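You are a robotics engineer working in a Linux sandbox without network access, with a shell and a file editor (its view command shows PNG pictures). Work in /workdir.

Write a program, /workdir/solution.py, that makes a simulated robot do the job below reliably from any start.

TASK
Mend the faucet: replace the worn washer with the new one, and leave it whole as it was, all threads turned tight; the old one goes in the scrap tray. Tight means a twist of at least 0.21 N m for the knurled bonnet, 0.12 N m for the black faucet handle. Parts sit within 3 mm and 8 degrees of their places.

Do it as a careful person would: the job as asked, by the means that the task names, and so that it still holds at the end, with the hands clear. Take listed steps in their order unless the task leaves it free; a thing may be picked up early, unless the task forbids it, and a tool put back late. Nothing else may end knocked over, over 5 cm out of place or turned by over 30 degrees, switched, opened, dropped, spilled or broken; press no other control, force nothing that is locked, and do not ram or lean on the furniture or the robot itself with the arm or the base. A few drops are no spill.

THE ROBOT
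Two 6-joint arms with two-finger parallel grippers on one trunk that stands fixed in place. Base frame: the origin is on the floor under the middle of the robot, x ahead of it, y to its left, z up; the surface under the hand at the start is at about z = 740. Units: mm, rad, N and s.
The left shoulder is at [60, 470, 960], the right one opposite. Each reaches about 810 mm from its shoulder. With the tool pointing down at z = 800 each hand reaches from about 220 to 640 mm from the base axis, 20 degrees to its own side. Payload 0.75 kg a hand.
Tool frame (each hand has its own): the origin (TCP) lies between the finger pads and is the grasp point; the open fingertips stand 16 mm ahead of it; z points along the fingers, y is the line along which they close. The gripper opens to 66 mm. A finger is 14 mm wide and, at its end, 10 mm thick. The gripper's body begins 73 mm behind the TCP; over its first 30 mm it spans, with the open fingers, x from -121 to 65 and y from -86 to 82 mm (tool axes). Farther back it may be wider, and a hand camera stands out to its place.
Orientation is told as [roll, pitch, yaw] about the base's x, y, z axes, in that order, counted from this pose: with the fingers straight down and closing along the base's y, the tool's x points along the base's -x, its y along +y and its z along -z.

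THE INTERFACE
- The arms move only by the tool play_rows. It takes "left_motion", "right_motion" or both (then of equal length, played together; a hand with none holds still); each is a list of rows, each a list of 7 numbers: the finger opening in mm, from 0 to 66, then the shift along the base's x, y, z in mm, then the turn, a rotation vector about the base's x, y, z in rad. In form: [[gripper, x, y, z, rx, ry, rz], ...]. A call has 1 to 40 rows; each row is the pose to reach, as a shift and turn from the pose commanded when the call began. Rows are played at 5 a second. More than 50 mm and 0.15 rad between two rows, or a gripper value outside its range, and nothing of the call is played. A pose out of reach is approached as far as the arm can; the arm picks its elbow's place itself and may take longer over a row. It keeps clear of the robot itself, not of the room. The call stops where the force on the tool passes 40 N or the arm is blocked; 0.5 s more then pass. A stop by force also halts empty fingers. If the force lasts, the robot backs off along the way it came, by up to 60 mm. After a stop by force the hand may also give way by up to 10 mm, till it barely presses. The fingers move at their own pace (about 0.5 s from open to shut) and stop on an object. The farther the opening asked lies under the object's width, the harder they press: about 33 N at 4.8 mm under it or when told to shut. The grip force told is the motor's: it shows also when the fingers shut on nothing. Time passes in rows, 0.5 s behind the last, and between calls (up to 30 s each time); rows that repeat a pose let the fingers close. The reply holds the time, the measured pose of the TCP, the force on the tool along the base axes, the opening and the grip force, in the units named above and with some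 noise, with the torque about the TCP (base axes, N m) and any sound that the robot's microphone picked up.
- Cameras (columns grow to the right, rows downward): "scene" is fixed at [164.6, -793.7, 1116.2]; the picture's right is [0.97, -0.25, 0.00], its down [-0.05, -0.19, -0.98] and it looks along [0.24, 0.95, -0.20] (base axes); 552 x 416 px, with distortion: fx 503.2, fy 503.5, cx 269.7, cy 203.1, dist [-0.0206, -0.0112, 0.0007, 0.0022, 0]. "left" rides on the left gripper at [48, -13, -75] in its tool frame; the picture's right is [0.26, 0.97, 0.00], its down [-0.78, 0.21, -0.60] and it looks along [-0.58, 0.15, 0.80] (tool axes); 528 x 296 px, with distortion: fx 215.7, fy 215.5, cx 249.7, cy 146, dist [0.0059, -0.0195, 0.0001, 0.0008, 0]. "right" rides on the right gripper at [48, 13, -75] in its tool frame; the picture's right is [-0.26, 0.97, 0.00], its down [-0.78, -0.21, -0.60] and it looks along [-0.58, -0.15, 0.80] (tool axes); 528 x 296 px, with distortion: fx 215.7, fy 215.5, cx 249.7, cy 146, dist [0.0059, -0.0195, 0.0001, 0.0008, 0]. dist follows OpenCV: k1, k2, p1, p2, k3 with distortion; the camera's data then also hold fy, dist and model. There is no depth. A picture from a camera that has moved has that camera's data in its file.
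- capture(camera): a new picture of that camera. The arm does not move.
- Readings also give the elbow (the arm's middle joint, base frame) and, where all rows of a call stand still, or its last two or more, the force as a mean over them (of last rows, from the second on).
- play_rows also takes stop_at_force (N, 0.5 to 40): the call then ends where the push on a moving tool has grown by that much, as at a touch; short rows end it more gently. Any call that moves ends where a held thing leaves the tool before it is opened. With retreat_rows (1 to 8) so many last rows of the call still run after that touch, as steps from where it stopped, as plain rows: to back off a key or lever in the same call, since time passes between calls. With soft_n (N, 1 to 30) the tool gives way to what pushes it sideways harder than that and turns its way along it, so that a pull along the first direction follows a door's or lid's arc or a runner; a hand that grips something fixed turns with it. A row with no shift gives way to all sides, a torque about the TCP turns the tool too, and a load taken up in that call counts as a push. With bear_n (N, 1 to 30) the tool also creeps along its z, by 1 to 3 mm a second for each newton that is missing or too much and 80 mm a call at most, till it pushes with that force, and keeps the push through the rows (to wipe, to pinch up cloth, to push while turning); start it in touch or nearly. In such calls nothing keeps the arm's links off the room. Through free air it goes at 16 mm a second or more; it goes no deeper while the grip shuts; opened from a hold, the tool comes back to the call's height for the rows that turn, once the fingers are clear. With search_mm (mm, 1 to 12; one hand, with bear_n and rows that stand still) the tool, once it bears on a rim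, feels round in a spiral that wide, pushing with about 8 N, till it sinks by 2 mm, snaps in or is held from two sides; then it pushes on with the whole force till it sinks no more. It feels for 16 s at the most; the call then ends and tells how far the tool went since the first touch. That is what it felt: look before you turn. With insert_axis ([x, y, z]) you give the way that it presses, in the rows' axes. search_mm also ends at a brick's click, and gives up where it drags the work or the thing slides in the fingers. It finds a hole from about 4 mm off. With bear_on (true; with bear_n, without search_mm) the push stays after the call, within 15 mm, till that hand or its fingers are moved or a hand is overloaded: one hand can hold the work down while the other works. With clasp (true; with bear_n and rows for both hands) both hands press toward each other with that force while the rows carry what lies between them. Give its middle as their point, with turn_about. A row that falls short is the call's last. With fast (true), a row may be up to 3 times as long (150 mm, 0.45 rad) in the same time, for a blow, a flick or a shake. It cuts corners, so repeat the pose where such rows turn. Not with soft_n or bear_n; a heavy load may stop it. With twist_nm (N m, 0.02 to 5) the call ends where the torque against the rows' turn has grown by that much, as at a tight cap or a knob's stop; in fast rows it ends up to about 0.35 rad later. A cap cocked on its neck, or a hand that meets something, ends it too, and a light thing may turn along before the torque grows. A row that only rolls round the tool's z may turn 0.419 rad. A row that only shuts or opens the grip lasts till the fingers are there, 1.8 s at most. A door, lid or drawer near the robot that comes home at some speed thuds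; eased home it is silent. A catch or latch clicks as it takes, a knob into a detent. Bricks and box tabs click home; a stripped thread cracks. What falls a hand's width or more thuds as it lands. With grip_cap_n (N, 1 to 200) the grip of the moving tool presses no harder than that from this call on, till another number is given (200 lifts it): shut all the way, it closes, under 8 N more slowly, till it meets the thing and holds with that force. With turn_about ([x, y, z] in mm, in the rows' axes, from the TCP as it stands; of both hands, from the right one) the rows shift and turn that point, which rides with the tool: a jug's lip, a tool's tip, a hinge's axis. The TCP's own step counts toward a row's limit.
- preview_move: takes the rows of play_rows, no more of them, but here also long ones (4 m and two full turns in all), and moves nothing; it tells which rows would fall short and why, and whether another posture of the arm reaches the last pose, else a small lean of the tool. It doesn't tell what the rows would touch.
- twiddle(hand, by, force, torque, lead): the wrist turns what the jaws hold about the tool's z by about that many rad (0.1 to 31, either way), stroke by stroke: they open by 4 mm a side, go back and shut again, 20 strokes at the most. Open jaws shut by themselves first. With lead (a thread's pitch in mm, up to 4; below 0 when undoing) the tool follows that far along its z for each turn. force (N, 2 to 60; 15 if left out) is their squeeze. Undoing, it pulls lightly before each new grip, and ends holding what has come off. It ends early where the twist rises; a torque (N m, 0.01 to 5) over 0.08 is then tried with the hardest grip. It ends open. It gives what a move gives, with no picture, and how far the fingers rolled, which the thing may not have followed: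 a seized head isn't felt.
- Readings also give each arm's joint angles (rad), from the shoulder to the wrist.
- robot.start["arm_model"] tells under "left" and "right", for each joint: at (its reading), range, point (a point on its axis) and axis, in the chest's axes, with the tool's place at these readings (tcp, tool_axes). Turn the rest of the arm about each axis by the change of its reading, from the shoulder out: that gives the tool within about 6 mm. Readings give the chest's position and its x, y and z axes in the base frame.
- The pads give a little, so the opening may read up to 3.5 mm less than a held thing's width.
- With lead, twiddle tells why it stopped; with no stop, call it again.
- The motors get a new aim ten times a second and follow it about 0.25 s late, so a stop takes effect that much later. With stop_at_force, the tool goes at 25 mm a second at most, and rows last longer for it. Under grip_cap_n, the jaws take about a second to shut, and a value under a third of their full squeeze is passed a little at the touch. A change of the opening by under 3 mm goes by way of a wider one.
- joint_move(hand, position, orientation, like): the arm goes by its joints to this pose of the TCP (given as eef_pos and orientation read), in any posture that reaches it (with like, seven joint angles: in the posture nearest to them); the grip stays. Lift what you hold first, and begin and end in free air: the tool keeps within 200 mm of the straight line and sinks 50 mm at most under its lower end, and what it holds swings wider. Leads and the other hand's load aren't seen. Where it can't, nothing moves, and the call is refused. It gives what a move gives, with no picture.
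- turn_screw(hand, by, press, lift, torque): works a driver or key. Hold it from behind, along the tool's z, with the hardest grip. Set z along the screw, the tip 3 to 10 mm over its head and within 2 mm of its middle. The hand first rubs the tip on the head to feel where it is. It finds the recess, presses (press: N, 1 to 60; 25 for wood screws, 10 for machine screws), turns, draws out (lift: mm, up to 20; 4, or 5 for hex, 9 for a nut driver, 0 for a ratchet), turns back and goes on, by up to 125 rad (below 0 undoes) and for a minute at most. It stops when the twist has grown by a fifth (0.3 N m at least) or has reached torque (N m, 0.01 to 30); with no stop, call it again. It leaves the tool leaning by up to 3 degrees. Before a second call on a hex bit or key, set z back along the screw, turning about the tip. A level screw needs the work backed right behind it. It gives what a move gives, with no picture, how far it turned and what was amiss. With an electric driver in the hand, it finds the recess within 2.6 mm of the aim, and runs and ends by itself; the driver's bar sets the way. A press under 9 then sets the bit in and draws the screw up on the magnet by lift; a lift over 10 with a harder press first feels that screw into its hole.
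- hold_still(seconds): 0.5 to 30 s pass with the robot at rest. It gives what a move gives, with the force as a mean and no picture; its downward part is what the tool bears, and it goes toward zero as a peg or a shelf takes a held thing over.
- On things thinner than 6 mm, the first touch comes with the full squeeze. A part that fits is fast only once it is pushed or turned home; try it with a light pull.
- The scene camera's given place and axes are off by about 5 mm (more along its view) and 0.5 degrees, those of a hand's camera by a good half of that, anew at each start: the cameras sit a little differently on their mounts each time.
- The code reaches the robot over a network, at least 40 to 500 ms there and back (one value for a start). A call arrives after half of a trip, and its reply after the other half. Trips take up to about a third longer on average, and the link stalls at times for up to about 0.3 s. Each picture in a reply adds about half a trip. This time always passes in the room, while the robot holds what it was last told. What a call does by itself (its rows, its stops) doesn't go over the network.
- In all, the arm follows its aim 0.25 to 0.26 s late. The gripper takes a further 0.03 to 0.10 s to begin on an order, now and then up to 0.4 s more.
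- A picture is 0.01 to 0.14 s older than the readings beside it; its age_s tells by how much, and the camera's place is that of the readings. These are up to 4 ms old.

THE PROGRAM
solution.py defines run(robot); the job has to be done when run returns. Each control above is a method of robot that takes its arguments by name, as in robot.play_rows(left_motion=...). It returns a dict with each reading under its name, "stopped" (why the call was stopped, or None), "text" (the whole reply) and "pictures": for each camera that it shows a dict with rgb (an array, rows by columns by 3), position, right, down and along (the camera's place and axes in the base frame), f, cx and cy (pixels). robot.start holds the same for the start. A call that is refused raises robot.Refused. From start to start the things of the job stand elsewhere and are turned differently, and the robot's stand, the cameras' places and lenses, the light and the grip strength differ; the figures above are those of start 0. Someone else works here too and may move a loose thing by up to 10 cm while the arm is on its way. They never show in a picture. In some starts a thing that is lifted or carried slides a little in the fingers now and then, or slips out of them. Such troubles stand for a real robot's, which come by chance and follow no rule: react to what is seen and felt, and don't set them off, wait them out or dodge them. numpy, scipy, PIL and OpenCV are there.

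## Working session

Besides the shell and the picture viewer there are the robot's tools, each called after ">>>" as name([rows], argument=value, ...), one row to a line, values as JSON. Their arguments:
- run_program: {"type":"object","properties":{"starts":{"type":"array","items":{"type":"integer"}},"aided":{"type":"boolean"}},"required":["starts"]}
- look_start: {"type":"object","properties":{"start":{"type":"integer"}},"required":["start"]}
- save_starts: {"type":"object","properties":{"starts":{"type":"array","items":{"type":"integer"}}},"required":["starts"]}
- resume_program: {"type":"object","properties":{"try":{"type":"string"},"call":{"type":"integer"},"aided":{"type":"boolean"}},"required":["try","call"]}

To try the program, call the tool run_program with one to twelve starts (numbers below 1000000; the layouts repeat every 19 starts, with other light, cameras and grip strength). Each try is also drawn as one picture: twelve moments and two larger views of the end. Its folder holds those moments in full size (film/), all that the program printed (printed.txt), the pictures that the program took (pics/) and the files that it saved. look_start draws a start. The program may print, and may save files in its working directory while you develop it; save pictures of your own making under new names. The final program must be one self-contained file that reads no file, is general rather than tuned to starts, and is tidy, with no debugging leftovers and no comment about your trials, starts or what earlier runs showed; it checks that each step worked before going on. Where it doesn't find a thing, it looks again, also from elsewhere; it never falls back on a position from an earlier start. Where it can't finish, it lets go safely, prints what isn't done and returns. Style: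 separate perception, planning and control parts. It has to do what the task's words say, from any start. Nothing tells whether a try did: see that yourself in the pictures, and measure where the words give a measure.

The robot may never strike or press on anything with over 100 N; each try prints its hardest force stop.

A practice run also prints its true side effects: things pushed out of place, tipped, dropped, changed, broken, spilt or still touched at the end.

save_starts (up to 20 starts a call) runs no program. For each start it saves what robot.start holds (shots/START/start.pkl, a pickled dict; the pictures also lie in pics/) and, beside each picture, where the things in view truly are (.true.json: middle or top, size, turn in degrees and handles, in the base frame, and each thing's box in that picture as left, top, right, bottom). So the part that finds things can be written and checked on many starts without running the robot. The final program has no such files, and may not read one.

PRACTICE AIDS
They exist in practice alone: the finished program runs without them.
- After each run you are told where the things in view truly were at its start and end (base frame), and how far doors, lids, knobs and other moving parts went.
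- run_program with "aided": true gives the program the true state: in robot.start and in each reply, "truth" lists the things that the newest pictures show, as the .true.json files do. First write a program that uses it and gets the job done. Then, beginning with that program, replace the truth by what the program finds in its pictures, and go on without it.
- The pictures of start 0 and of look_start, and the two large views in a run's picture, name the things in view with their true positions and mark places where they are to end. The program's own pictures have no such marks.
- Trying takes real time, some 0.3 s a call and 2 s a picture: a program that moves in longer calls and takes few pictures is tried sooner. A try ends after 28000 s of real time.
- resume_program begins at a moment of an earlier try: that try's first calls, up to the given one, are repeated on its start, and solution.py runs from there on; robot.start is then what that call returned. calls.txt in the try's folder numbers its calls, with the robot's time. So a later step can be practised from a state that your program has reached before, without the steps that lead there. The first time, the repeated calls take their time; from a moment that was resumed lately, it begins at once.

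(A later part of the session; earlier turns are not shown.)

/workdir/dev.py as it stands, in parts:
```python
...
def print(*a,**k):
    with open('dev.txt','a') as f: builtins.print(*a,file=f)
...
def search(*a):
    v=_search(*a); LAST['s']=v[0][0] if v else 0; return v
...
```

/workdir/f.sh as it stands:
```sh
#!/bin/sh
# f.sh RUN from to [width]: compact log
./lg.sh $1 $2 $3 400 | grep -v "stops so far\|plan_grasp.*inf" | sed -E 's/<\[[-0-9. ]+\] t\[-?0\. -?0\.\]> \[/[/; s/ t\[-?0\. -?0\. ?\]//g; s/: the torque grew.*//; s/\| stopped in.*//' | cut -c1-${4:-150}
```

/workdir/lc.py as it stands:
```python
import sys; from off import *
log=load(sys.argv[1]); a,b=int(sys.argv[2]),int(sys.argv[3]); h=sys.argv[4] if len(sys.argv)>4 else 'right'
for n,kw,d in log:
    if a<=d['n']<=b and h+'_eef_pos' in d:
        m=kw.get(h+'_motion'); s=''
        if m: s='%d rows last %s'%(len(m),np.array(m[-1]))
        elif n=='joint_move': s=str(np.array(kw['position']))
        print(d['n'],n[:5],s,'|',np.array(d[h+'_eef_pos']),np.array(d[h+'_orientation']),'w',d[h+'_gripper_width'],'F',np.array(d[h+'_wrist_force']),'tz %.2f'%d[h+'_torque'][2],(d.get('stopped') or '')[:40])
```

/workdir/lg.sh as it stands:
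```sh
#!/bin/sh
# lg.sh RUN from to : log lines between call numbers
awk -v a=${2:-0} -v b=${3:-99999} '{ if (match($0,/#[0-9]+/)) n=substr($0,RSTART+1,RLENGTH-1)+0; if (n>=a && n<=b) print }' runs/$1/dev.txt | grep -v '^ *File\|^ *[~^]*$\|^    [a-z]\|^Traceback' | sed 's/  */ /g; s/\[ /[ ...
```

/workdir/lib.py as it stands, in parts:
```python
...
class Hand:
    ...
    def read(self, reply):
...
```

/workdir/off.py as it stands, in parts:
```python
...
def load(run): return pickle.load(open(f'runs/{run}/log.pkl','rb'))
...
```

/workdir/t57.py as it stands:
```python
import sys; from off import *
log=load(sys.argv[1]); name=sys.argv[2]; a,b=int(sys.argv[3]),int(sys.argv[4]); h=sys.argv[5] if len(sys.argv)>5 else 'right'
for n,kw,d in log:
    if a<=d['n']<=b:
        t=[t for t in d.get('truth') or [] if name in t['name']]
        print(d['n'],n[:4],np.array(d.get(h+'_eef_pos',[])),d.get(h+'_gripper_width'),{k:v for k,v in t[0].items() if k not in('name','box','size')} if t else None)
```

View /workdir/runs/020_start31/film.png

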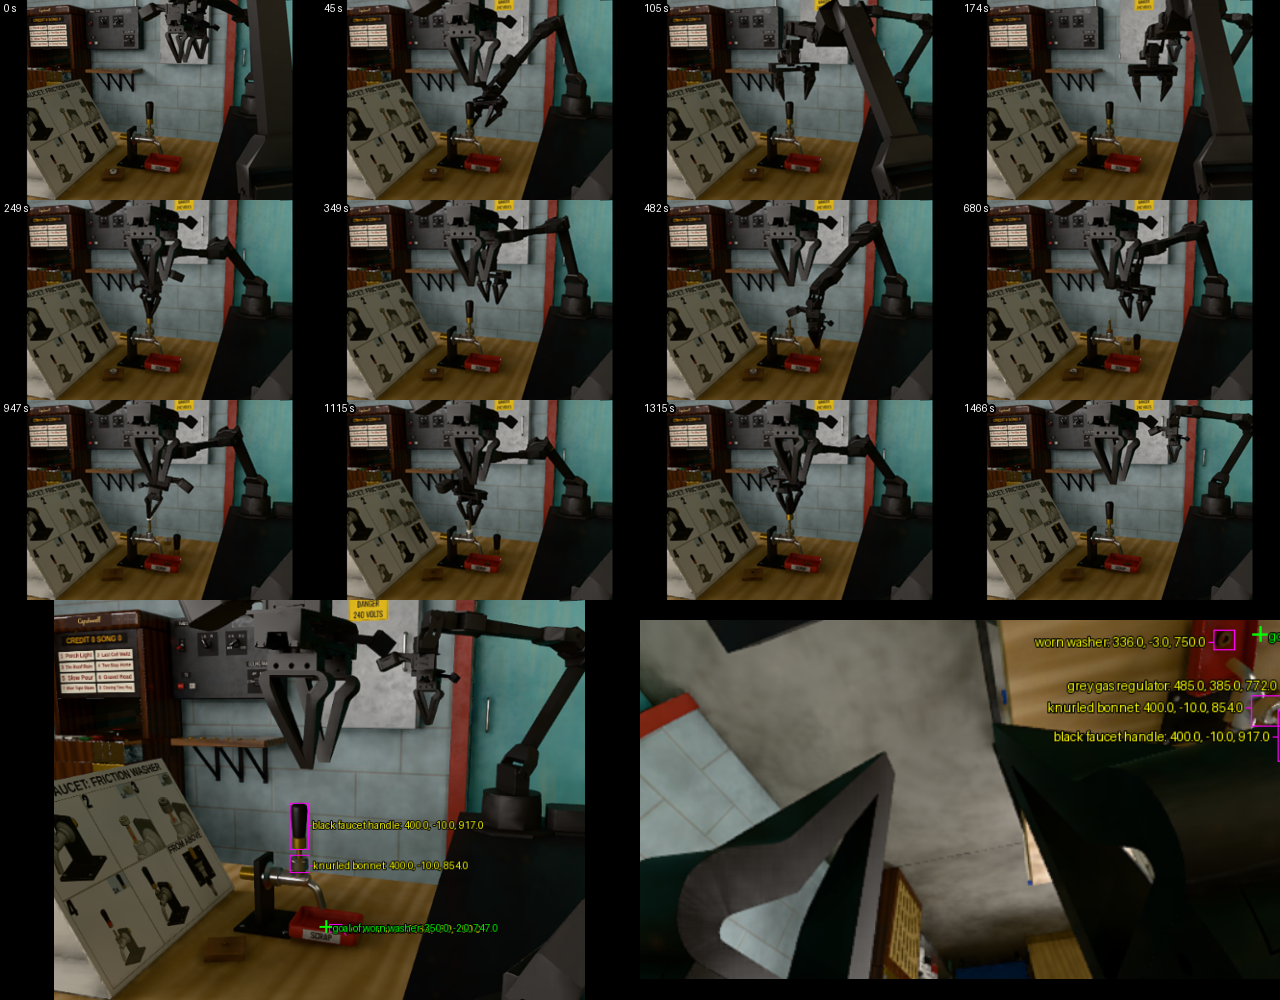

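```bash
cd /workdir && cat > t58.py <<'E'
# pull tests: rises
import sys,re,glob; from off import *
out=[]
for run in sorted(glob.glob('runs/020_*')+glob.glob('runs/018_*')):
    run=run[5:]
    if not os.path.exists(f'runs/{run}/log.pkl'): continue
    log=load(run); L=open(f'runs/{run}/dev.txt').read().split('\n'); h='left' if int(run[9:])%19==1 else 'right'
    Zs={d['n']:(d[h+'_eef_pos'][2],d[h+'_gripper_width']) for n,kw,d in log if h+'_eef_pos' in d}
    last=None;part=None
    for l in L:
        m=re.search(r'#(\d+) (grip_on_stem\((\w+)|roll|comes_free\(\) -> (\w+))',l)
        if not m: continue
        n=int(m[1])
        if m[3]: part=m[3]
        if m[4]:
            k=n-last-(m[4]=='False')
            out.append((part,m[4],run,n,[round(Zs[last+j+1][0]-Zs[last][0],1) for j in range(k)],Zs[n][1]))
        last=n
for p in ('handle','bonnet','worn'):
    F=[o for o in out if o[0]==p and o[1]=='False']; T=[o for o in out if o[0]==p and o[1]=='True']
    print(p,'False',len(F),'first',np.percentile([o[4][0] for o in F] or [0],[0,50,90,100]),'seconds:',[(o[2][2]+o[2][9:],o[3],o[4]) for o in F if len(o[4])>1])
    print(p,'True',len(T),'first',np.percentile([o[4][0] for o in T],[0,10,50,100]),'second',np.percentile([o[4][1] for o in T],[0,10,50,100]),'w',np.percentile([o[5] for o in T],[0,10,50,100]))
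E
python t58.py; for s in 31 24 20 38 41 42 45 46 52 54 55 56; do grep -m1 "calibrate ->" runs/020_start$s/dev.txt | cut -c1-140; grep -o "stretch -[0-9]*" runs/020_start$s/dev.txt | sort | uniq -c | tr '\n' ' '; echo; done
```

```text
handle False 74 first [-0.1  0.2  0.5  7.1] seconds: [('831', 67, [5.0, 0.7]), ('031', 68, [2.1, 4.4]), ('031', 76, [7.1, 1.1]), ('031', 95, [4.9, 5.9]), ('031', 110, [3.6, 1.8])]
handle True 25 first [ 2.3   3.72  7.1  16.3 ] second [ 8.    9.08 13.1  21.2 ] w [17.2  26.04 26.3  26.6 ]
bonnet False 67 first [0.1  0.3  1.14 2.7 ] seconds: [('820', 117, [1.1, 1.2]), ('822', 98, [1.2, 3.8]), ('822', 106, [2.2, 2.4]), ('827', 103, [1.1, 2.7]), ('836', 111, [2.3, 4.2]), ('031', 234, [1.6, 3.4]), ('054', 106, [2.7, 3.8]), ('056', 94, [1.3, 5.4]), ('056', 103, [1.4, 3.0])]
bonnet True 26 first [ 1.6   2.45  5.8  11.3 ] second [ 6.3  8.4 11.7 15.9] w [27.8  27.85 28.3  28.6 ]
worn False 1 first [0.2 0.2 0.2 0.2] seconds: []
worn True 78 first [ 1.7   3.77  5.8  12.  ] second [ 7.5   9.2  11.95 16.8 ] w [18.3 18.4 18.7 19.5]
#22  calibrate -> None [402.93  -1.61 741.78] [ 0.08  0.05 -0.54  2.85 -2.24 -3.91] [-1.44 -0.48 -0.47] sup 0.68
      2 stretch -16       3 stretch -4       1 stretch -5       1 stretch -9 
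#29  calibrate -> None [ 397.38 -114.78  742.27] [-0.09  0.09 -0.36 -1.59  2.34 -1.79] [ 0.53 -1.94 -1.02] sup 0.75
      2 stretch -7 
#25  calibrate -> None [385.98  32.56 741.22] [-0.22 -0.38  0.63  3.49  1.27  1.76] [ 3.47 -3.01 -4.12] sup 0.72
      1 stretch -38 
#24  calibrate -> None [388.44  -2.31 740.33] [-0.62  0.17 -0.14  3.98  1.33 -2.6 ] [-0.67 -3.9  -2.4 ] sup 0.65
      1 stretch -10       2 stretch -13       1 stretch -24       1 stretch -25       1 stretch -26 
#29  calibrate -> None [ 501.16 -158.62  740.82] [-0.23 -0.24  0.39  1.05 -1.04  2.13] [-0.58  1.79 -2.1 ] sup 0.77
      1 stretch -57 
#29  calibrate -> None [ 456.43 -110.53  740.17] [ 0.12  0.11 -0.14 -0.38 -1.72  1.25] [ 0.71  0.55 -3.5 ] sup 0.72

#29  calibrate -> None [400.66 -59.56 741.27] [ 0.29 -0.46  0.53 -0.19 -1.29  4.4 ] [-2.51 -1.06 -0.88] sup 0.65
      1 stretch -49       1 stretch -51       1 stretch -62 
#24  calibrate -> None [ 494.73 -108.15  741.83] [ 0.14  0.02 -0.38  0.21  1.52 -1.69] [ 0.62 -0.14 -6.38] sup 0.73
      1 stretch -12       1 stretch -24 
#29  calibrate -> None [ 401.8  -160.14  740.54] [ 0.01 -0.08  0.32 -0.27 -0.9  -2.09] [ 4.68 -2.04 -7.71] sup 0.70
      1 stretch -132       1 stretch -133 
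#22  calibrate -> None [412.72 -12.88 739.72] [ 0.15  0.33 -0.2  -1.59 -2.7  -0.33] [ 2.31 -2.14 -1.93] sup 0.67
      1 stretch -20       1 stretch -27       2 stretch -8 
#30  calibrate -> None [401.94 -57.43 739.72] [-0.19 -0.05  0.26  1.6  -1.65 -2.22] [ 5.42  2.22 -2.16] sup 0.74
      1 stretch -52 
#22  calibrate -> None [ 493.02 -101.26  741.14] [-0.18 -0.38  0.37  3.33  0.03 -3.55] [0.07 2.92 0.88] sup 0.76
      1 stretch -16       1 stretch -66 
```

```bash
cd /workdir && ./f.sh 020_start31 184 225 170; echo; ./f.sh 020_start41 110 150 170; echo; grep -n "Trouble" runs/020_start38/dev.txt; 
```

```text
 #185 is_bare([402.43 -213.33 741.78] 35 0.70) -> True 
#185 free_place -> [402.43 -213.33 741.78] 
#185 take_off(bonnet)
 #194 grip_on_stem(bonnet 104.00 -2.75) -> True at<[405.6 -3.7 861.6] t[0.1 -0. ]> w27.8 f32 F[11.0, 15.2, 0.9]
 #195 roll 5.50 went 5.49 dz 1.2 twist 0.03 
 #197 comes_free() -> False at<[405.2 -3.1 863.1] t[0. -0.1]> w27.7 f32 F[-4.5, -4.5, -2.6]
 #202 grip_on_stem(bonnet 105.14 -2.75) -> True at<[405.8 -3.3 863.6] t[0.1 -0. ]> w28.5 f33 F[11.2, 15.5, 2.0]
 #203 roll 5.50 went 5.49 dz 0.7 twist 0.03 
 #205 comes_free() -> True at<[403.5 -4.2 870.7] t[-0.4 -0.4]> w28.3 f34 F[-5.4, -6.9, -11.3]
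 #207 !! take_off the bonnet has slipped out of the fingers
Trouble: the bonnet has slipped out of the fingers.
#207 back_off()
 #208 leave_stem()
 #211 is_on_stem(bonnet)
 #216 grip_on_stem(bonnet 105 0) -> True at<[404.9 -3.9 863.5] t[-0.1 -0.1]> w28.4 f33 F[3.7, 6.2, -0.5]
 #217 leave_stem()
 #220 is_on_stem -> True 
#220 free_place(bonnet right)
 #222 is_bare([402.43 -213.33 741.78] 35 0.70) -> True 
#222 free_place -> [402.43 -213.33 741.78] 
#222 take_off(bonnet)

 #114 grip_on_stem(bonnet 105.14 -2.75) -> True at<[501.4 -158.9 863.5] t[-0.1 -0.6]> w28.0 f33 F[-8.2, -6.2, -0.4]
 #115 roll 5.50 went 5.49 dz 1.0 twist -0.01 
 #117 comes_free() -> False at<[500.7 -158.6 864.7] t[-0.3 -0.5]> w27.9 f33 F[-9.4, -8.2, -4.5]
 #122 grip_on_stem(bonnet 106.28 -2.75) -> True at<[500.9 -158.7 863.3] t[-0.1 -1. ]> w28.5 f33 F[-10.5, -7.0, 0.1]
 #123 roll 5.50 went 5.49 dz 0.7 twist 0.04 
 #125 comes_free() -> False at<[501. -158.3 864.2] t[-0.3 -0.8]> w28.5 f33 F[-16.6, -12.0, -0.3]
 #131 grip_on_stem(bonnet 107.42 -2.75) -> True at<[501.1 -158.8 865. ] t[0.3 -0.7]> w28.2 f33 F[15.4, 10.6, 2.6]
 #132 roll 5.50 went 5.49 dz 1.3 twist -0.00 
 #134 comes_free() -> True at<[500.9 -157.7 877.1] t[0. -0.7]> w28.1 f32 F[10.7, 7.6, -0.9]
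-- 135 play_rows {} stopped= stopped in row 13 (right hand): the held thing left the tool; the commanded pose is now the measured one 
 #136 !! take_off the bonnet has slipped out of the fingers
Trouble: the bonnet has slipped out of the fingers.
#136 back_off()
 #137 leave_stem()
 #139 is_on_stem(bonnet)
 #145 grip_on_stem(bonnet 105 0) -> True at<[500.9 -158.5 862.6] t[0.2 0.1]> w27.5 f33 F[0.4, -0.3, 0.5]
 #146 leave_stem()
 #149 is_on_stem -> True 
#149 free_place(bonnet right)

48:Trouble: the bonnet has slipped out of the fingers.
```

```bash
cd /workdir && python t57.py 020_start31 "bonnet" 201 208 | cut -c1-200;  python t57.py 020_start41 "bonnet" 131 137 | cut -c1-200; sed -n 38,52p runs/020_start38/dev.txt | cut -c1-200; ./f.sh 020_start31 138 183 150; ./f.sh 020_start31 222 259 150
```

```text
201 play [406.3 -15.7 861.7] 41.8 {'centre': [400.0, -10.0, 855.0], 'yaw': -134.0, 'tilt': 0, 'foot_top_z': [845.0, 865.0]}
202 play [406.4 -15.9 861.7] 28.5 {'centre': [400.0, -10.0, 855.0], 'yaw': -134.0, 'tilt': 0, 'foot_top_z': [845.0, 865.0]}
203 play [406.1 -15.7 862.4] 28.5 {'centre': [400.0, -10.0, 856.0], 'yaw': -180.0, 'tilt': 0, 'foot_top_z': [846.0, 866.0]}
204 play [405.4 -16.  864.1] 28.4 {'centre': [400.0, -10.0, 856.0], 'yaw': -180.0, 'tilt': 0, 'foot_top_z': [846.0, 866.0]}
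205 play [404.2 -16.7 868.9] 28.3 {'centre': [400.0, -10.0, 856.0], 'yaw': 176.0, 'tilt': 0, 'foot_top_z': [846.0, 866.0]}
206 play [401.4 -18.6 888.1] 8.4 {'centre': [400.0, -10.0, 856.0], 'yaw': 175.0, 'tilt': 0, 'foot_top_z': [846.0, 866.0]}
207 join [401.3 -18.7 888. ] 8.4 {'centre': [400.0, -10.0, 856.0], 'yaw': 175.0, 'tilt': 0, 'foot_top_z': [846.0, 866.0]}
208 play [401.3 -18.7 888.1] 42.0 {'centre': [400.0, -10.0, 856.0], 'yaw': 175.0, 'tilt': 0, 'foot_top_z': [846.0, 866.0]}
131 play [ 500.1 -161.2  864.8] 28.2 {'centre': [500.0, -160.0, 857.0], 'yaw': 134.0, 'tilt': 0, 'foot_top_z': [847.0, 867.0]}
132 play [ 499.9 -160.5  866.1] 28.1 {'centre': [500.0, -159.0, 858.0], 'yaw': 88.0, 'tilt': 1, 'foot_top_z': [848.0, 869.0]}
133 play [ 500.4 -160.1  873.4] 28.1 {'centre': [501.0, -159.0, 866.0], 'yaw': 89.0, 'tilt': 1, 'foot_top_z': [855.0, 876.0]}
134 play [ 499.9 -160.1  876.9] 28.1 {'centre': [500.0, -159.0, 869.0], 'yaw': 88.0, 'tilt': 1, 'foot_top_z': [859.0, 880.0]}
135 play [ 500.4 -159.6  932.4] 0.0 {'centre': [500.0, -160.0, 858.0], 'yaw': 83.0, 'tilt': 0, 'foot_top_z': [848.0, 868.0]}
136 join [ 500.2 -159.8  932.4] 0.0 {'centre': [500.0, -160.0, 858.0], 'yaw': 83.0, 'tilt': 0, 'foot_top_z': [848.0, 868.0]}
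137 play [ 500.6 -159.4  932.4] 41.7 {'centre': [500.0, -160.0, 858.0], 'yaw': 83.0, 'tilt': 0, 'foot_top_z': [848.0, 868.0]}
#94  free_place -> [ 388.21 -252.35  740.33] 
#94 take_off(bonnet)
 #105 grip_on_stem(bonnet 104.00 -2.75) -> True at<[388.6  -1.9 860.5] t[-0.1  0.2]> w28.1 f33 F[-2.1, -3.3, 0.4]
 #106 roll 5.50 went 5.49 dz 1.0 twist 0.02 
 #108 comes_free() -> False at<[388.7  -2.2 861.7] t[-0.  -0.1]> w28.1 f33 F[-0.9, -0.9, -1.8]
 #112 grip_on_stem(bonnet 105.14 -2.75) -> True at<[388.3  -2.5 863.3] t[-0.  -0.2]> w28.4 f33 F[1.2, 2.5, 0.0]
 #113 roll 5.50 went 5.49 dz 1.1 twist 0.02 
 #115 comes_free() -> True at<[386.4  -3.8 870.7] t[-0.5 -0.7]> w27.9 f33 F[4.4, 8.1, -4.1]
-- 116 play_rows {} stopped= stopped in row 7 (right hand): the force on the tool passed its limit at 40 N (the readings are from after the stop); the commanded pose is now the measured one | stops so
 #117 !! take_off the bonnet has slipped out of the fingers
Trouble: the bonnet has slipped out of the fingers.
#117 back_off()
 #118 leave_stem()
 #121 is_on_stem(bonnet)
  #126 grip_on_stem(bonnet 105 0) -> True at<[388.2  -2.5 863.5] t[-0.1  0.1]> w28.5 f33 F[-2.3, -3.9, -0.4]
 #138 is_on_stem -> True 
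#138 free_place(handle right)
 #140 is_bare([341.49 -123.97 741.78] 35 0.70) -> True 
#140 free_place -> [341.49 -123.97 741.78] 
#140 take_off(handle)
 #148 grip_on_stem(handle 140.00 -2.75) -> True at<[405.7 -3.6 917.3] t[0. 0.4]> w26.3 f33 F[9.8, 13.6, 4.4]
 #149 roll 5.50 went 1.40 dz 0.1 twist -0.08 stopped in row 7 (right hand): the force on the tool passed its limit at 40 N (the readings are from afte
 #152 !! comes_free the right hand has been stopped on its way
 #152 !! take_off the right hand has been stopped on its way
Trouble: the right hand has been stopped on its way.
#152 back_off()
 #153 leave_stem()
#155 free_place(handle right)
 #157 is_bare([341.49 -123.97 741.78] 35 0.70) -> True 
#157 free_place -> [341.49 -123.97 741.78] 
#157 take_off(handle)
 #166 grip_on_stem(handle 140.00 -2.75) -> True at<[405.9 -3.7 913.9] t[0.2 0.1]> w25.9 f33 F[14.9, 19.4, 5.9]
 #167 roll 5.50 went 5.49 dz 4.7 twist 0.04 
 #169 comes_free() -> True at<[404.9 -2.6 926.6] t[0.5 0.2]> w26.1 f33 F[7.4, 8.7, -0.8]
 #171 spot_held(handle <[0.3 0. -33. ] t[0.5 0. ]>) -> held<[3.3 0. -40.5] t[-0.1 0.3]> sup 0.50
 #171 leave_stem()
#172 set_down(right [341.49 -123.97 741.78])
 #175 spot_held(handle <[3.3 0. -40.5] t[-0.1 0.3]>) -> held<[3.5 -0. -40.9] t[0. 0.2]> sup 0.50
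 #175 is_bare([341.49 -123.97 741.78] 30 0) -> True 
 #181 sink(right <[344.9 -123.5 758.9] t[-0. 0.2]>) -> 10.97 at<[346.4 -120.6 769.9] t[0.2 0.8]> w26.1 f33 F[-3.1, -4.3, -2.4]
#183 lay_aside(right)
CK remove_handle 183
#183 free_place(bonnet right)
 #222 is_bare([402.43 -213.33 741.78] 35 0.70) -> True 
#222 free_place -> [402.43 -213.33 741.78] 
#222 take_off(bonnet)
 #230 grip_on_stem(bonnet 104.00 -2.75) -> True at<[405.5 -4.1 860.4] t[0.1 -0.1]> w28.4 f34 F[1.9, 1.9, -0.4]
 #231 roll 5.50 went 5.49 dz 1.0 twist 0.04 
 #234 comes_free() -> False at<[403.6 -4.5 864.5] t[-0.3 -0.8]> w27.8 f33 F[3.1, 4.0, -0.2]
 #242 settle [2.7 1.7 1.4 2.3 2.3 1.9 0.8] stretch -16
 #243 grip_on_stem(bonnet 105.14 -2.75) -> True at<[405.4 -3.9 864.8] t[0.2 -0.5]> w27.9 f33 F[-13.4, -18.4, 0.0]
 #244 roll 5.50 went 5.49 dz 0.5 twist 0.01 
 #246 comes_free() -> True at<[404.4 -4.8 876.3] t[0.2 -0.6]> w27.9 f32 F[13.1, 18.2, 0.9]
 #248 spot_held(bonnet <[0. 0. 7.2] t[-0.2 0. ]>) -> held<[2.1 -0.2 5.8] t[-0.1 1.2]> sup 0.50
 #248 leave_stem()
#249 set_down(right [402.43 -213.33 741.78])
 #251 spot_held(bonnet <[2.1 -0.2 5.8] t[-0.1 1.2]>) -> held<[1.7 -0.3 6.1] t[-0.4 1.3]> sup 0.50
 #251 is_bare([402.43 -213.33 741.78] 30 0) -> True 
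 #257 sink(right <[402.5 -211.7 747.6] t[-1.2 0.6]>) -> 10.48 at<[405.3 -210.2 758.1] t[-0.7 1.1]> w27.9 f33 F[0.4, -0.2, -2.6]
#259 lay_aside(right)
CK remove_bonnet 259
#259 find(scrap tray)
```

```bash
cd /workdir && ./f.sh 020_start45 233 254 170; python lc.py 020_start45 235 243 | cut -c1-190; python t57.py 020_start45 bonnet 236 243 | cut -c1-200; python t57.py 020_start45 handle 236 243 | cut -c1-200
```

```text
 #233 height_over_seat(new washer <[400.7 -59.6 741.3]>) -> 0.38 sup 0.78
#233 is_seated -> True 
CK install_new washer 233
#233 fetch(bonnet)
 #233 lay_aside(right)
 #233 find(bonnet)
 #235 spot(() bonnet [308.22 -249.54 749.36] 130 [-0. -0. 1.]) -> body<[307.4 -250.1 750.5]> score 0.74
 #235 pick(right bonnet)
 #236 grasp lean 0.00
 #238 spot(() bonnet [307.44 -250.13 750.47] 45 [0. 0. 1.]) -> body<[307.9 -250.1 749.9]> score 0.77
 #240 !! pick the right hand has been stopped on its way
 #240 !! fetch the right hand has been stopped on its way
Trouble: the right hand has been stopped on its way.
#240 back_off()
#242 fetch(bonnet)
 #242 lay_aside(right)
 #242 find(bonnet)
 #244 spot(() bonnet [307.92 -250.06 749.91] 130 [0. -0. 1.]) -> body<[288.7 -231.7 750.3]> score 0.59
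 #244 pick(right bonnet)
 #245 grasp lean 0.00
 #247 spot(() bonnet [288.67 -231.69 750.29] 45 [0. 0. 1.]) -> body<[288.6 -232.1 749.7]> score 0.75
 #250 sink(right <[288.6 -232.1 758.3]>) -> 0.18 at<[288.8 -232.3 758.5]> w52.5 f0 F[-2.5, -2.8, -0.9]
 #253 spot_held(bonnet <[0.3 0. 8.8]>) -> held<[0.4 -0.1 7.1] t[0.4 0.5]> sup 0.26
 #253 plan_insertion(bonnet held<[0.4 -0.1 7.1] t[0.4 0.5]>) -> 0.88 
#253 put_on()
 #253 plan_insertion(bonnet held<[0.4 -0.1 7.1] t[0.4 0.5]>) -> 0.88 
236 play_ 2 rows last [52.3  0.   0.   0.   0.   0.   0. ] | [ 293.1 -259.1  855. ] [-0.    0.01  0.8 ] w 52.6 F [ 0.5 -0.1  1.1] tz 0.02 
237 play_ 7 rows last [ 52.3   15.17   7.7  -56.35  -0.     0.    -0.  ] | [ 308.1 -252.2  796.4] [0.   0.02 0.8 ] w 52.6 F [ 1.2  2.6 -1.5] tz 0.05 
239 play_ 6 rows last [ 52.3    0.27   0.24 -32.76   0.     0.    -0.  ] | [ 308.6 -252.   775.4] [0.   0.01 0.83] w 52.2 F [ 1.2 -1.4  4.5] tz 0.12 stopped in row 5 (right hand): the force
240 joint [ 312.17 -248.39  780.11] | [ 308.6 -251.9  775.5] [0.   0.01 0.83] w 52.4 F [-1.1 -1.3 -0.1] tz 0.11 
241 play_ 2 rows last [66.  0.  0.  0.  0.  0.  0.] | [ 309.3 -252.2  776.4] [0.   0.01 0.83] w 65.8 F [-1.7 -3.1  1. ] tz 0.13 
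242 play_ 6 rows last [66.    0.36 -0.46 35.22  0.   -0.    0.  ] | [ 309.4 -251.7  811.2] [0.   0.01 0.83] w 65.8 F [ 1.8  1.3 -0.7] tz 0.05 
243 play_ 6 rows last [ 66.   -18.17  -8.36  41.83  -0.     0.01  -0.03] | [ 291.9 -260.4  852.1] [0.   0.02 0.8 ] w 65.8 F [ 0.4  0.5 -0.5] tz 0.05 
236 play [ 293.1 -259.1  855. ] 52.6 {'centre': [306.0, -249.0, 750.0], 'yaw': -78.0, 'tilt': 0, 'foot_top_z': [740.0, 760.0]}
237 play [ 308.1 -252.2  796.4] 52.6 {'centre': [306.0, -249.0, 750.0], 'yaw': -78.0, 'tilt': 0, 'foot_top_z': [740.0, 760.0]}
238 capt [] None {'centre': [306.0, -249.0, 750.0], 'yaw': -78.0, 'tilt': 0, 'foot_top_z': [740.0, 760.0]}
239 play [ 308.6 -252.   775.4] 52.2 {'centre': [290.0, -235.0, 750.0], 'yaw': -84.0, 'tilt': 0, 'foot_top_z': [740.0, 760.0]}
240 join [ 308.6 -251.9  775.5] 52.4 {'centre': [290.0, -235.0, 750.0], 'yaw': -84.0, 'tilt': 0, 'foot_top_z': [740.0, 760.0]}
241 play [ 309.3 -252.2  776.4] 65.8 {'centre': [287.0, -231.0, 750.0], 'yaw': -85.0, 'tilt': 0, 'foot_top_z': [740.0, 760.0]}
242 play [ 309.4 -251.7  811.2] 65.8 {'centre': [287.0, -231.0, 750.0], 'yaw': -85.0, 'tilt': 0, 'foot_top_z': [740.0, 760.0]}
243 play [ 291.9 -260.4  852.1] 65.8 {'centre': [287.0, -231.0, 750.0], 'yaw': -85.0, 'tilt': 0, 'foot_top_z': [740.0, 760.0]}
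236 play [ 293.1 -259.1  855. ] 52.6 {'centre': [317.0, -147.0, 777.0], 'yaw': -19.0, 'tilt': 0, 'foot_top_z': [740.0, 814.0]}
237 play [ 308.1 -252.2  796.4] 52.6 {'centre': [317.0, -147.0, 777.0], 'yaw': -19.0, 'tilt': 0, 'foot_top_z': [740.0, 814.0]}
238 capt [] None {'centre': [317.0, -147.0, 777.0], 'yaw': -19.0, 'tilt': 0, 'foot_top_z': [740.0, 814.0]}
239 play [ 308.6 -252.   775.4] 52.2 {'centre': [317.0, -147.0, 777.0], 'yaw': -19.0, 'tilt': 0, 'foot_top_z': [740.0, 814.0]}
240 join [ 308.6 -251.9  775.5] 52.4 {'centre': [317.0, -147.0, 777.0], 'yaw': -19.0, 'tilt': 0, 'foot_top_z': [740.0, 814.0]}
241 play [ 309.3 -252.2  776.4] 65.8 {'centre': [317.0, -147.0, 777.0], 'yaw': -19.0, 'tilt': 0, 'foot_top_z': [740.0, 814.0]}
242 play [ 309.4 -251.7  811.2] 65.8 {'centre': [317.0, -147.0, 777.0], 'yaw': -19.0, 'tilt': 0, 'foot_top_z': [740.0, 814.0]}
243 play [ 291.9 -260.4  852.1] 65.8 {'centre': [317.0, -147.0, 777.0], 'yaw': -19.0, 'tilt': 0, 'foot_top_z': [740.0, 814.0]}
```

```bash
cd /workdir && ./f.sh 020_start54 163 235 150 | cut -c1-150; python t57.py 020_start54 "new washer" 205 220 | grep capt | cut -c1-200; ./f.sh 020_start31 283 332 150; python t57.py 020_start31 "new washer" 305 330 | grep capt | cut -c1-200
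```

```text
 #163 spot(() scrap tray [357.86 -41.77 742.39] 130 [0. 0. 1.]) -> body<[360.4 -42.1 742. ]> score 0.84
#163 is_scrapped -> True 
CK scrap_worn washer 163
#163 fetch(new washer)
 #163 lay_aside(right)
 #163 find(new washer)
 #165 spot(() new washer [370. 167.44 755.51] 130 [0. -0. 1.]) -> body<[370.3 168. 755.4]> score 0.63
 #165 pick(left new washer)
 #166 calibrate(left)
 #182 reconcile([400.86 -7.62 739.58]) -> None [403.41 -5.84 739.72]
 #182 calibrate -> None [403.41 -5.84 739.72] [-0.4 0.19 -0.06 -0.67 0.33 -0.28] [0.29 -1.58 -2.28] sup 0.77
 #183 grasp lean 0.00
 #185 spot(() new washer [357.35 174.19 755.44] 45 [0. 0. 1.]) -> body<[357.7 175.5 755.8]> score 0.90
 #193 sink(left <[357.7 175.5 756.2]>) -> 10.61 at<[360.1 172.3 767. ] t[0.5 -0.6]> w43.2 f0 F[4.3, -3.1, -1.9]
 #196 spot_held(new washer <[3.5 0. 11.2] t[-0.6 0. ]>) -> held<[2.1 0.3 11.1] t[-0.9 -0.2]> sup 0.48
 #196 lay_aside(right)
 #196 free_place(new washer right)
 #198 is_bare([257.35 61.92 739.72] 35 0.30) -> True 
 #198 free_place -> [257.35 61.92 739.72] 
 #198 set_down(left [257.35 61.92 739.72])
 #200 spot_held(new washer <[2.1 0.3 11.1] t[-0.9 -0.2]>) -> held<[1.7 0.3 11.3] t[-1.7 -0.2]> sup 0.48
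 #200 is_bare([257.35 61.92 739.72] 30 0) -> True 
 #206 sink(left <[258.7 61.8 745. ] t[1.7 -0.1]>) -> 10.13 at<[257.7 61.2 755.3] t[1.8 -0.1]> w19.2 f33 F[0.9, -1.1, -1.1]
 #209 find(new washer)
 #211 spot(() new washer [256.39 61.36 743.95] 130 [-0. -0. 1.]) -> body<[256.7 59.7 743.9]> score 0.67
 #211 pick(right new washer)
 #212 grasp lean 0.10
 #214 spot(() new washer [256.69 59.73 743.92] 45 [0. 0. 1.]) -> None score 0.10
 #214 !! pick the new washer is not as it was seen
 #214 !! fetch the new washer is not as it was seen
Trouble: the new washer is not as it was seen.
#214 back_off()
#216 fetch(new washer)
 #216 lay_aside(right)
 #216 find(new washer)
 #218 spot(() new washer [256.69 59.73 743.92] 130 [0. -0. 1.]) -> body<[247.7 115.7 743.6]> score 0.59
 #218 pick(left new washer)
 #220 grasp lean 0.20
 #222 spot(() new washer [247.68 115.73 743.58] 45 [0. 0. 1.]) -> body<[248. 116.9 743.2]> score 0.77
 #225 sink(left <[250.6 117.2 756.6] t[-11.3 -1.3]>) -> -0.46 at<[251. 116.5 756.1] t[-11.3 -1.5]> w42.3 f0 F[1.0, -1.0, -0.1]
 #228 spot_held(new washer <[0.3 0. 13.3] t[11.4 0. ]>) -> held<[0.1 0.2 12.8] t[11.1 -0. ]> sup 0.56
 #228 lay_aside(right)
 #228 free_place(new washer right)
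 #230 is_bare([257.35 61.92 739.72] 35 0.30) -> True 
 #230 free_place -> [257.35 61.92 739.72] 
 #230 set_down(left [257.35 61.92 739.72])
 #232 spot_held(new washer <[0.1 0.2 12.8] t[11.1 -0. ]>) -> held<[0. 0.2 12.8] t[10.9 -0.1]> sup 0.56
 #232 is_bare([257.35 61.92 739.72] 30 0) -> True 
211 capt [] None {'centre': [253.0, 58.0, 744.0], 'yaw': -46.0, 'tilt': 0, 'foot_top_z': [740.0, 748.0]}
214 capt [] None {'centre': [245.0, 114.0, 744.0], 'yaw': -68.0, 'tilt': 0, 'foot_top_z': [740.0, 748.0]}
218 capt [] None {'centre': [245.0, 114.0, 744.0], 'yaw': -68.0, 'tilt': 0, 'foot_top_z': [740.0, 748.0]}
 #283 spot(() scrap tray [356.21 4.22 743.61] 130 [0. 0. 1.]) -> body<[355.7 5.8 742.2]> score 0.86
#283 is_scrapped -> True 
CK scrap_worn washer 283
#283 fetch(new washer)
 #283 lay_aside(right)
 #283 find(new washer)
 #285 spot(() new washer [477.78 119.17 757.77] 130 [-0. 0. 1.]) -> body<[478.1 118.2 757.6]> score 0.88
 #285 pick(left new washer)
 #287 grasp lean 0.40
 #289 spot(() new washer [478.06 118.24 757.62] 45 [0. 0. 1.]) -> body<[478.2 118.3 756.7]> score 0.99
 #294 sink(left <[474. 121.9 758.9] t[17.1 -14.4]>) -> 10.37 at<[477.5 121. 769.5] t[17.6 -14.8]> w42.5 f0 F[-5.6, 3.9, 0.9]
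 #297 spot_held(new washer <[3.2 0. 12.8] t[-23. 0.]>) -> held<[-0.8 0.4 13.7] t[-25.1 0.2]> sup 0.33
 #297 lay_aside(right)
 #297 free_place(new washer right)
 #299 is_bare([259.28 85.17 741.78] 35 0.30) -> True 
 #299 free_place -> [259.28 85.17 741.78] 
 #299 set_down(left [259.28 85.17 741.78])
 #301 spot_held(new washer <[-0.8 0.4 13.7] t[-25.1 0.2]>) -> held<[-0.7 0.4 13.6] t[-24.7 0.1]> sup 0.33
 #301 is_bare([259.28 85.17 741.78] 30 0) -> True 
 #308 sink(left <[263.3 90.3 747.7] t[-16.2 -18.6]>) -> 10.73 at<[265.8 87.3 758.9] t[-15.8 -19.3]> w18.6 f33 F[2.3, -2.5, -0.5]
 #311 find(new washer)
 #313 spot(() new washer [261.88 81.97 746.95] 130 [-0.01 0.01 1. ]) -> body<[263.7 82.1 745.7]> score 0.75
 #313 pick(right new washer)
 #314 grasp lean 0.00
 #316 spot(() new washer [263.71 82.1 745.71] 45 [0. 0. 1.]) -> None score 0.07
 #316 !! pick the new washer is not as it was seen
 #316 !! fetch the new washer is not as it was seen
Trouble: the new washer is not as it was seen.
#316 back_off()
#318 fetch(new washer)
 #318 lay_aside(right)
 #318 find(new washer)
 #320 spot(() new washer [263.71 82.1 745.71] 130 [0. -0. 1.]) -> None score 0.20
 #322 spot((,) new washer [263.71 82.1 745.71] 130 [0. -0. 1.]) -> None score 0.08
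 #324 spot((,,) new washer [263.71 82.1 745.71] 130 [0. -0. 1.]) -> None score 0.10
 #326 spot(() new washer [265.23 -4.77 741.78] 200 [0. 0. 1.]) -> body<[243. -11.9 745.7]> score 0.77
 #328 spot(() new washer [242.97 -11.93 745.72] 130 [-0. -0. 1.]) -> body<[243.5 -12.7 745.5]> score 0.80
 #328 pick(right new washer)
 #329 grasp lean 0.30
 #332 spot(() new washer [243.51 -12.73 745.51] 45 [0. 0. 1.]) -> body<[243.1 -12. 745.7]> score 0.95
313 capt [] None {'centre': [258.0, 78.0, 744.0], 'yaw': -164.0, 'tilt': 0, 'foot_top_z': [740.0, 748.0]}
316 capt [] None {'centre': [237.0, -17.0, 744.0], 'yaw': -165.0, 'tilt': 0, 'foot_top_z': [740.0, 748.0]}
320 capt [] None {'centre': [237.0, -17.0, 744.0], 'yaw': -165.0, 'tilt': 0, 'foot_top_z': [740.0, 748.0]}
322 capt [] None {'centre': [237.0, -17.0, 744.0], 'yaw': -165.0, 'tilt': 0, 'foot_top_z': [740.0, 748.0]}
324 capt [] None {'centre': [237.0, -17.0, 744.0], 'yaw': -165.0, 'tilt': 0, 'foot_top_z': [740.0, 748.0]}
326 capt [] None {'centre': [237.0, -17.0, 744.0], 'yaw': -165.0, 'tilt': 0, 'foot_top_z': [740.0, 748.0]}
328 capt [] None {'centre': [237.0, -17.0, 744.0], 'yaw': -165.0, 'tilt': 0, 'foot_top_z': [740.0, 748.0]}
```

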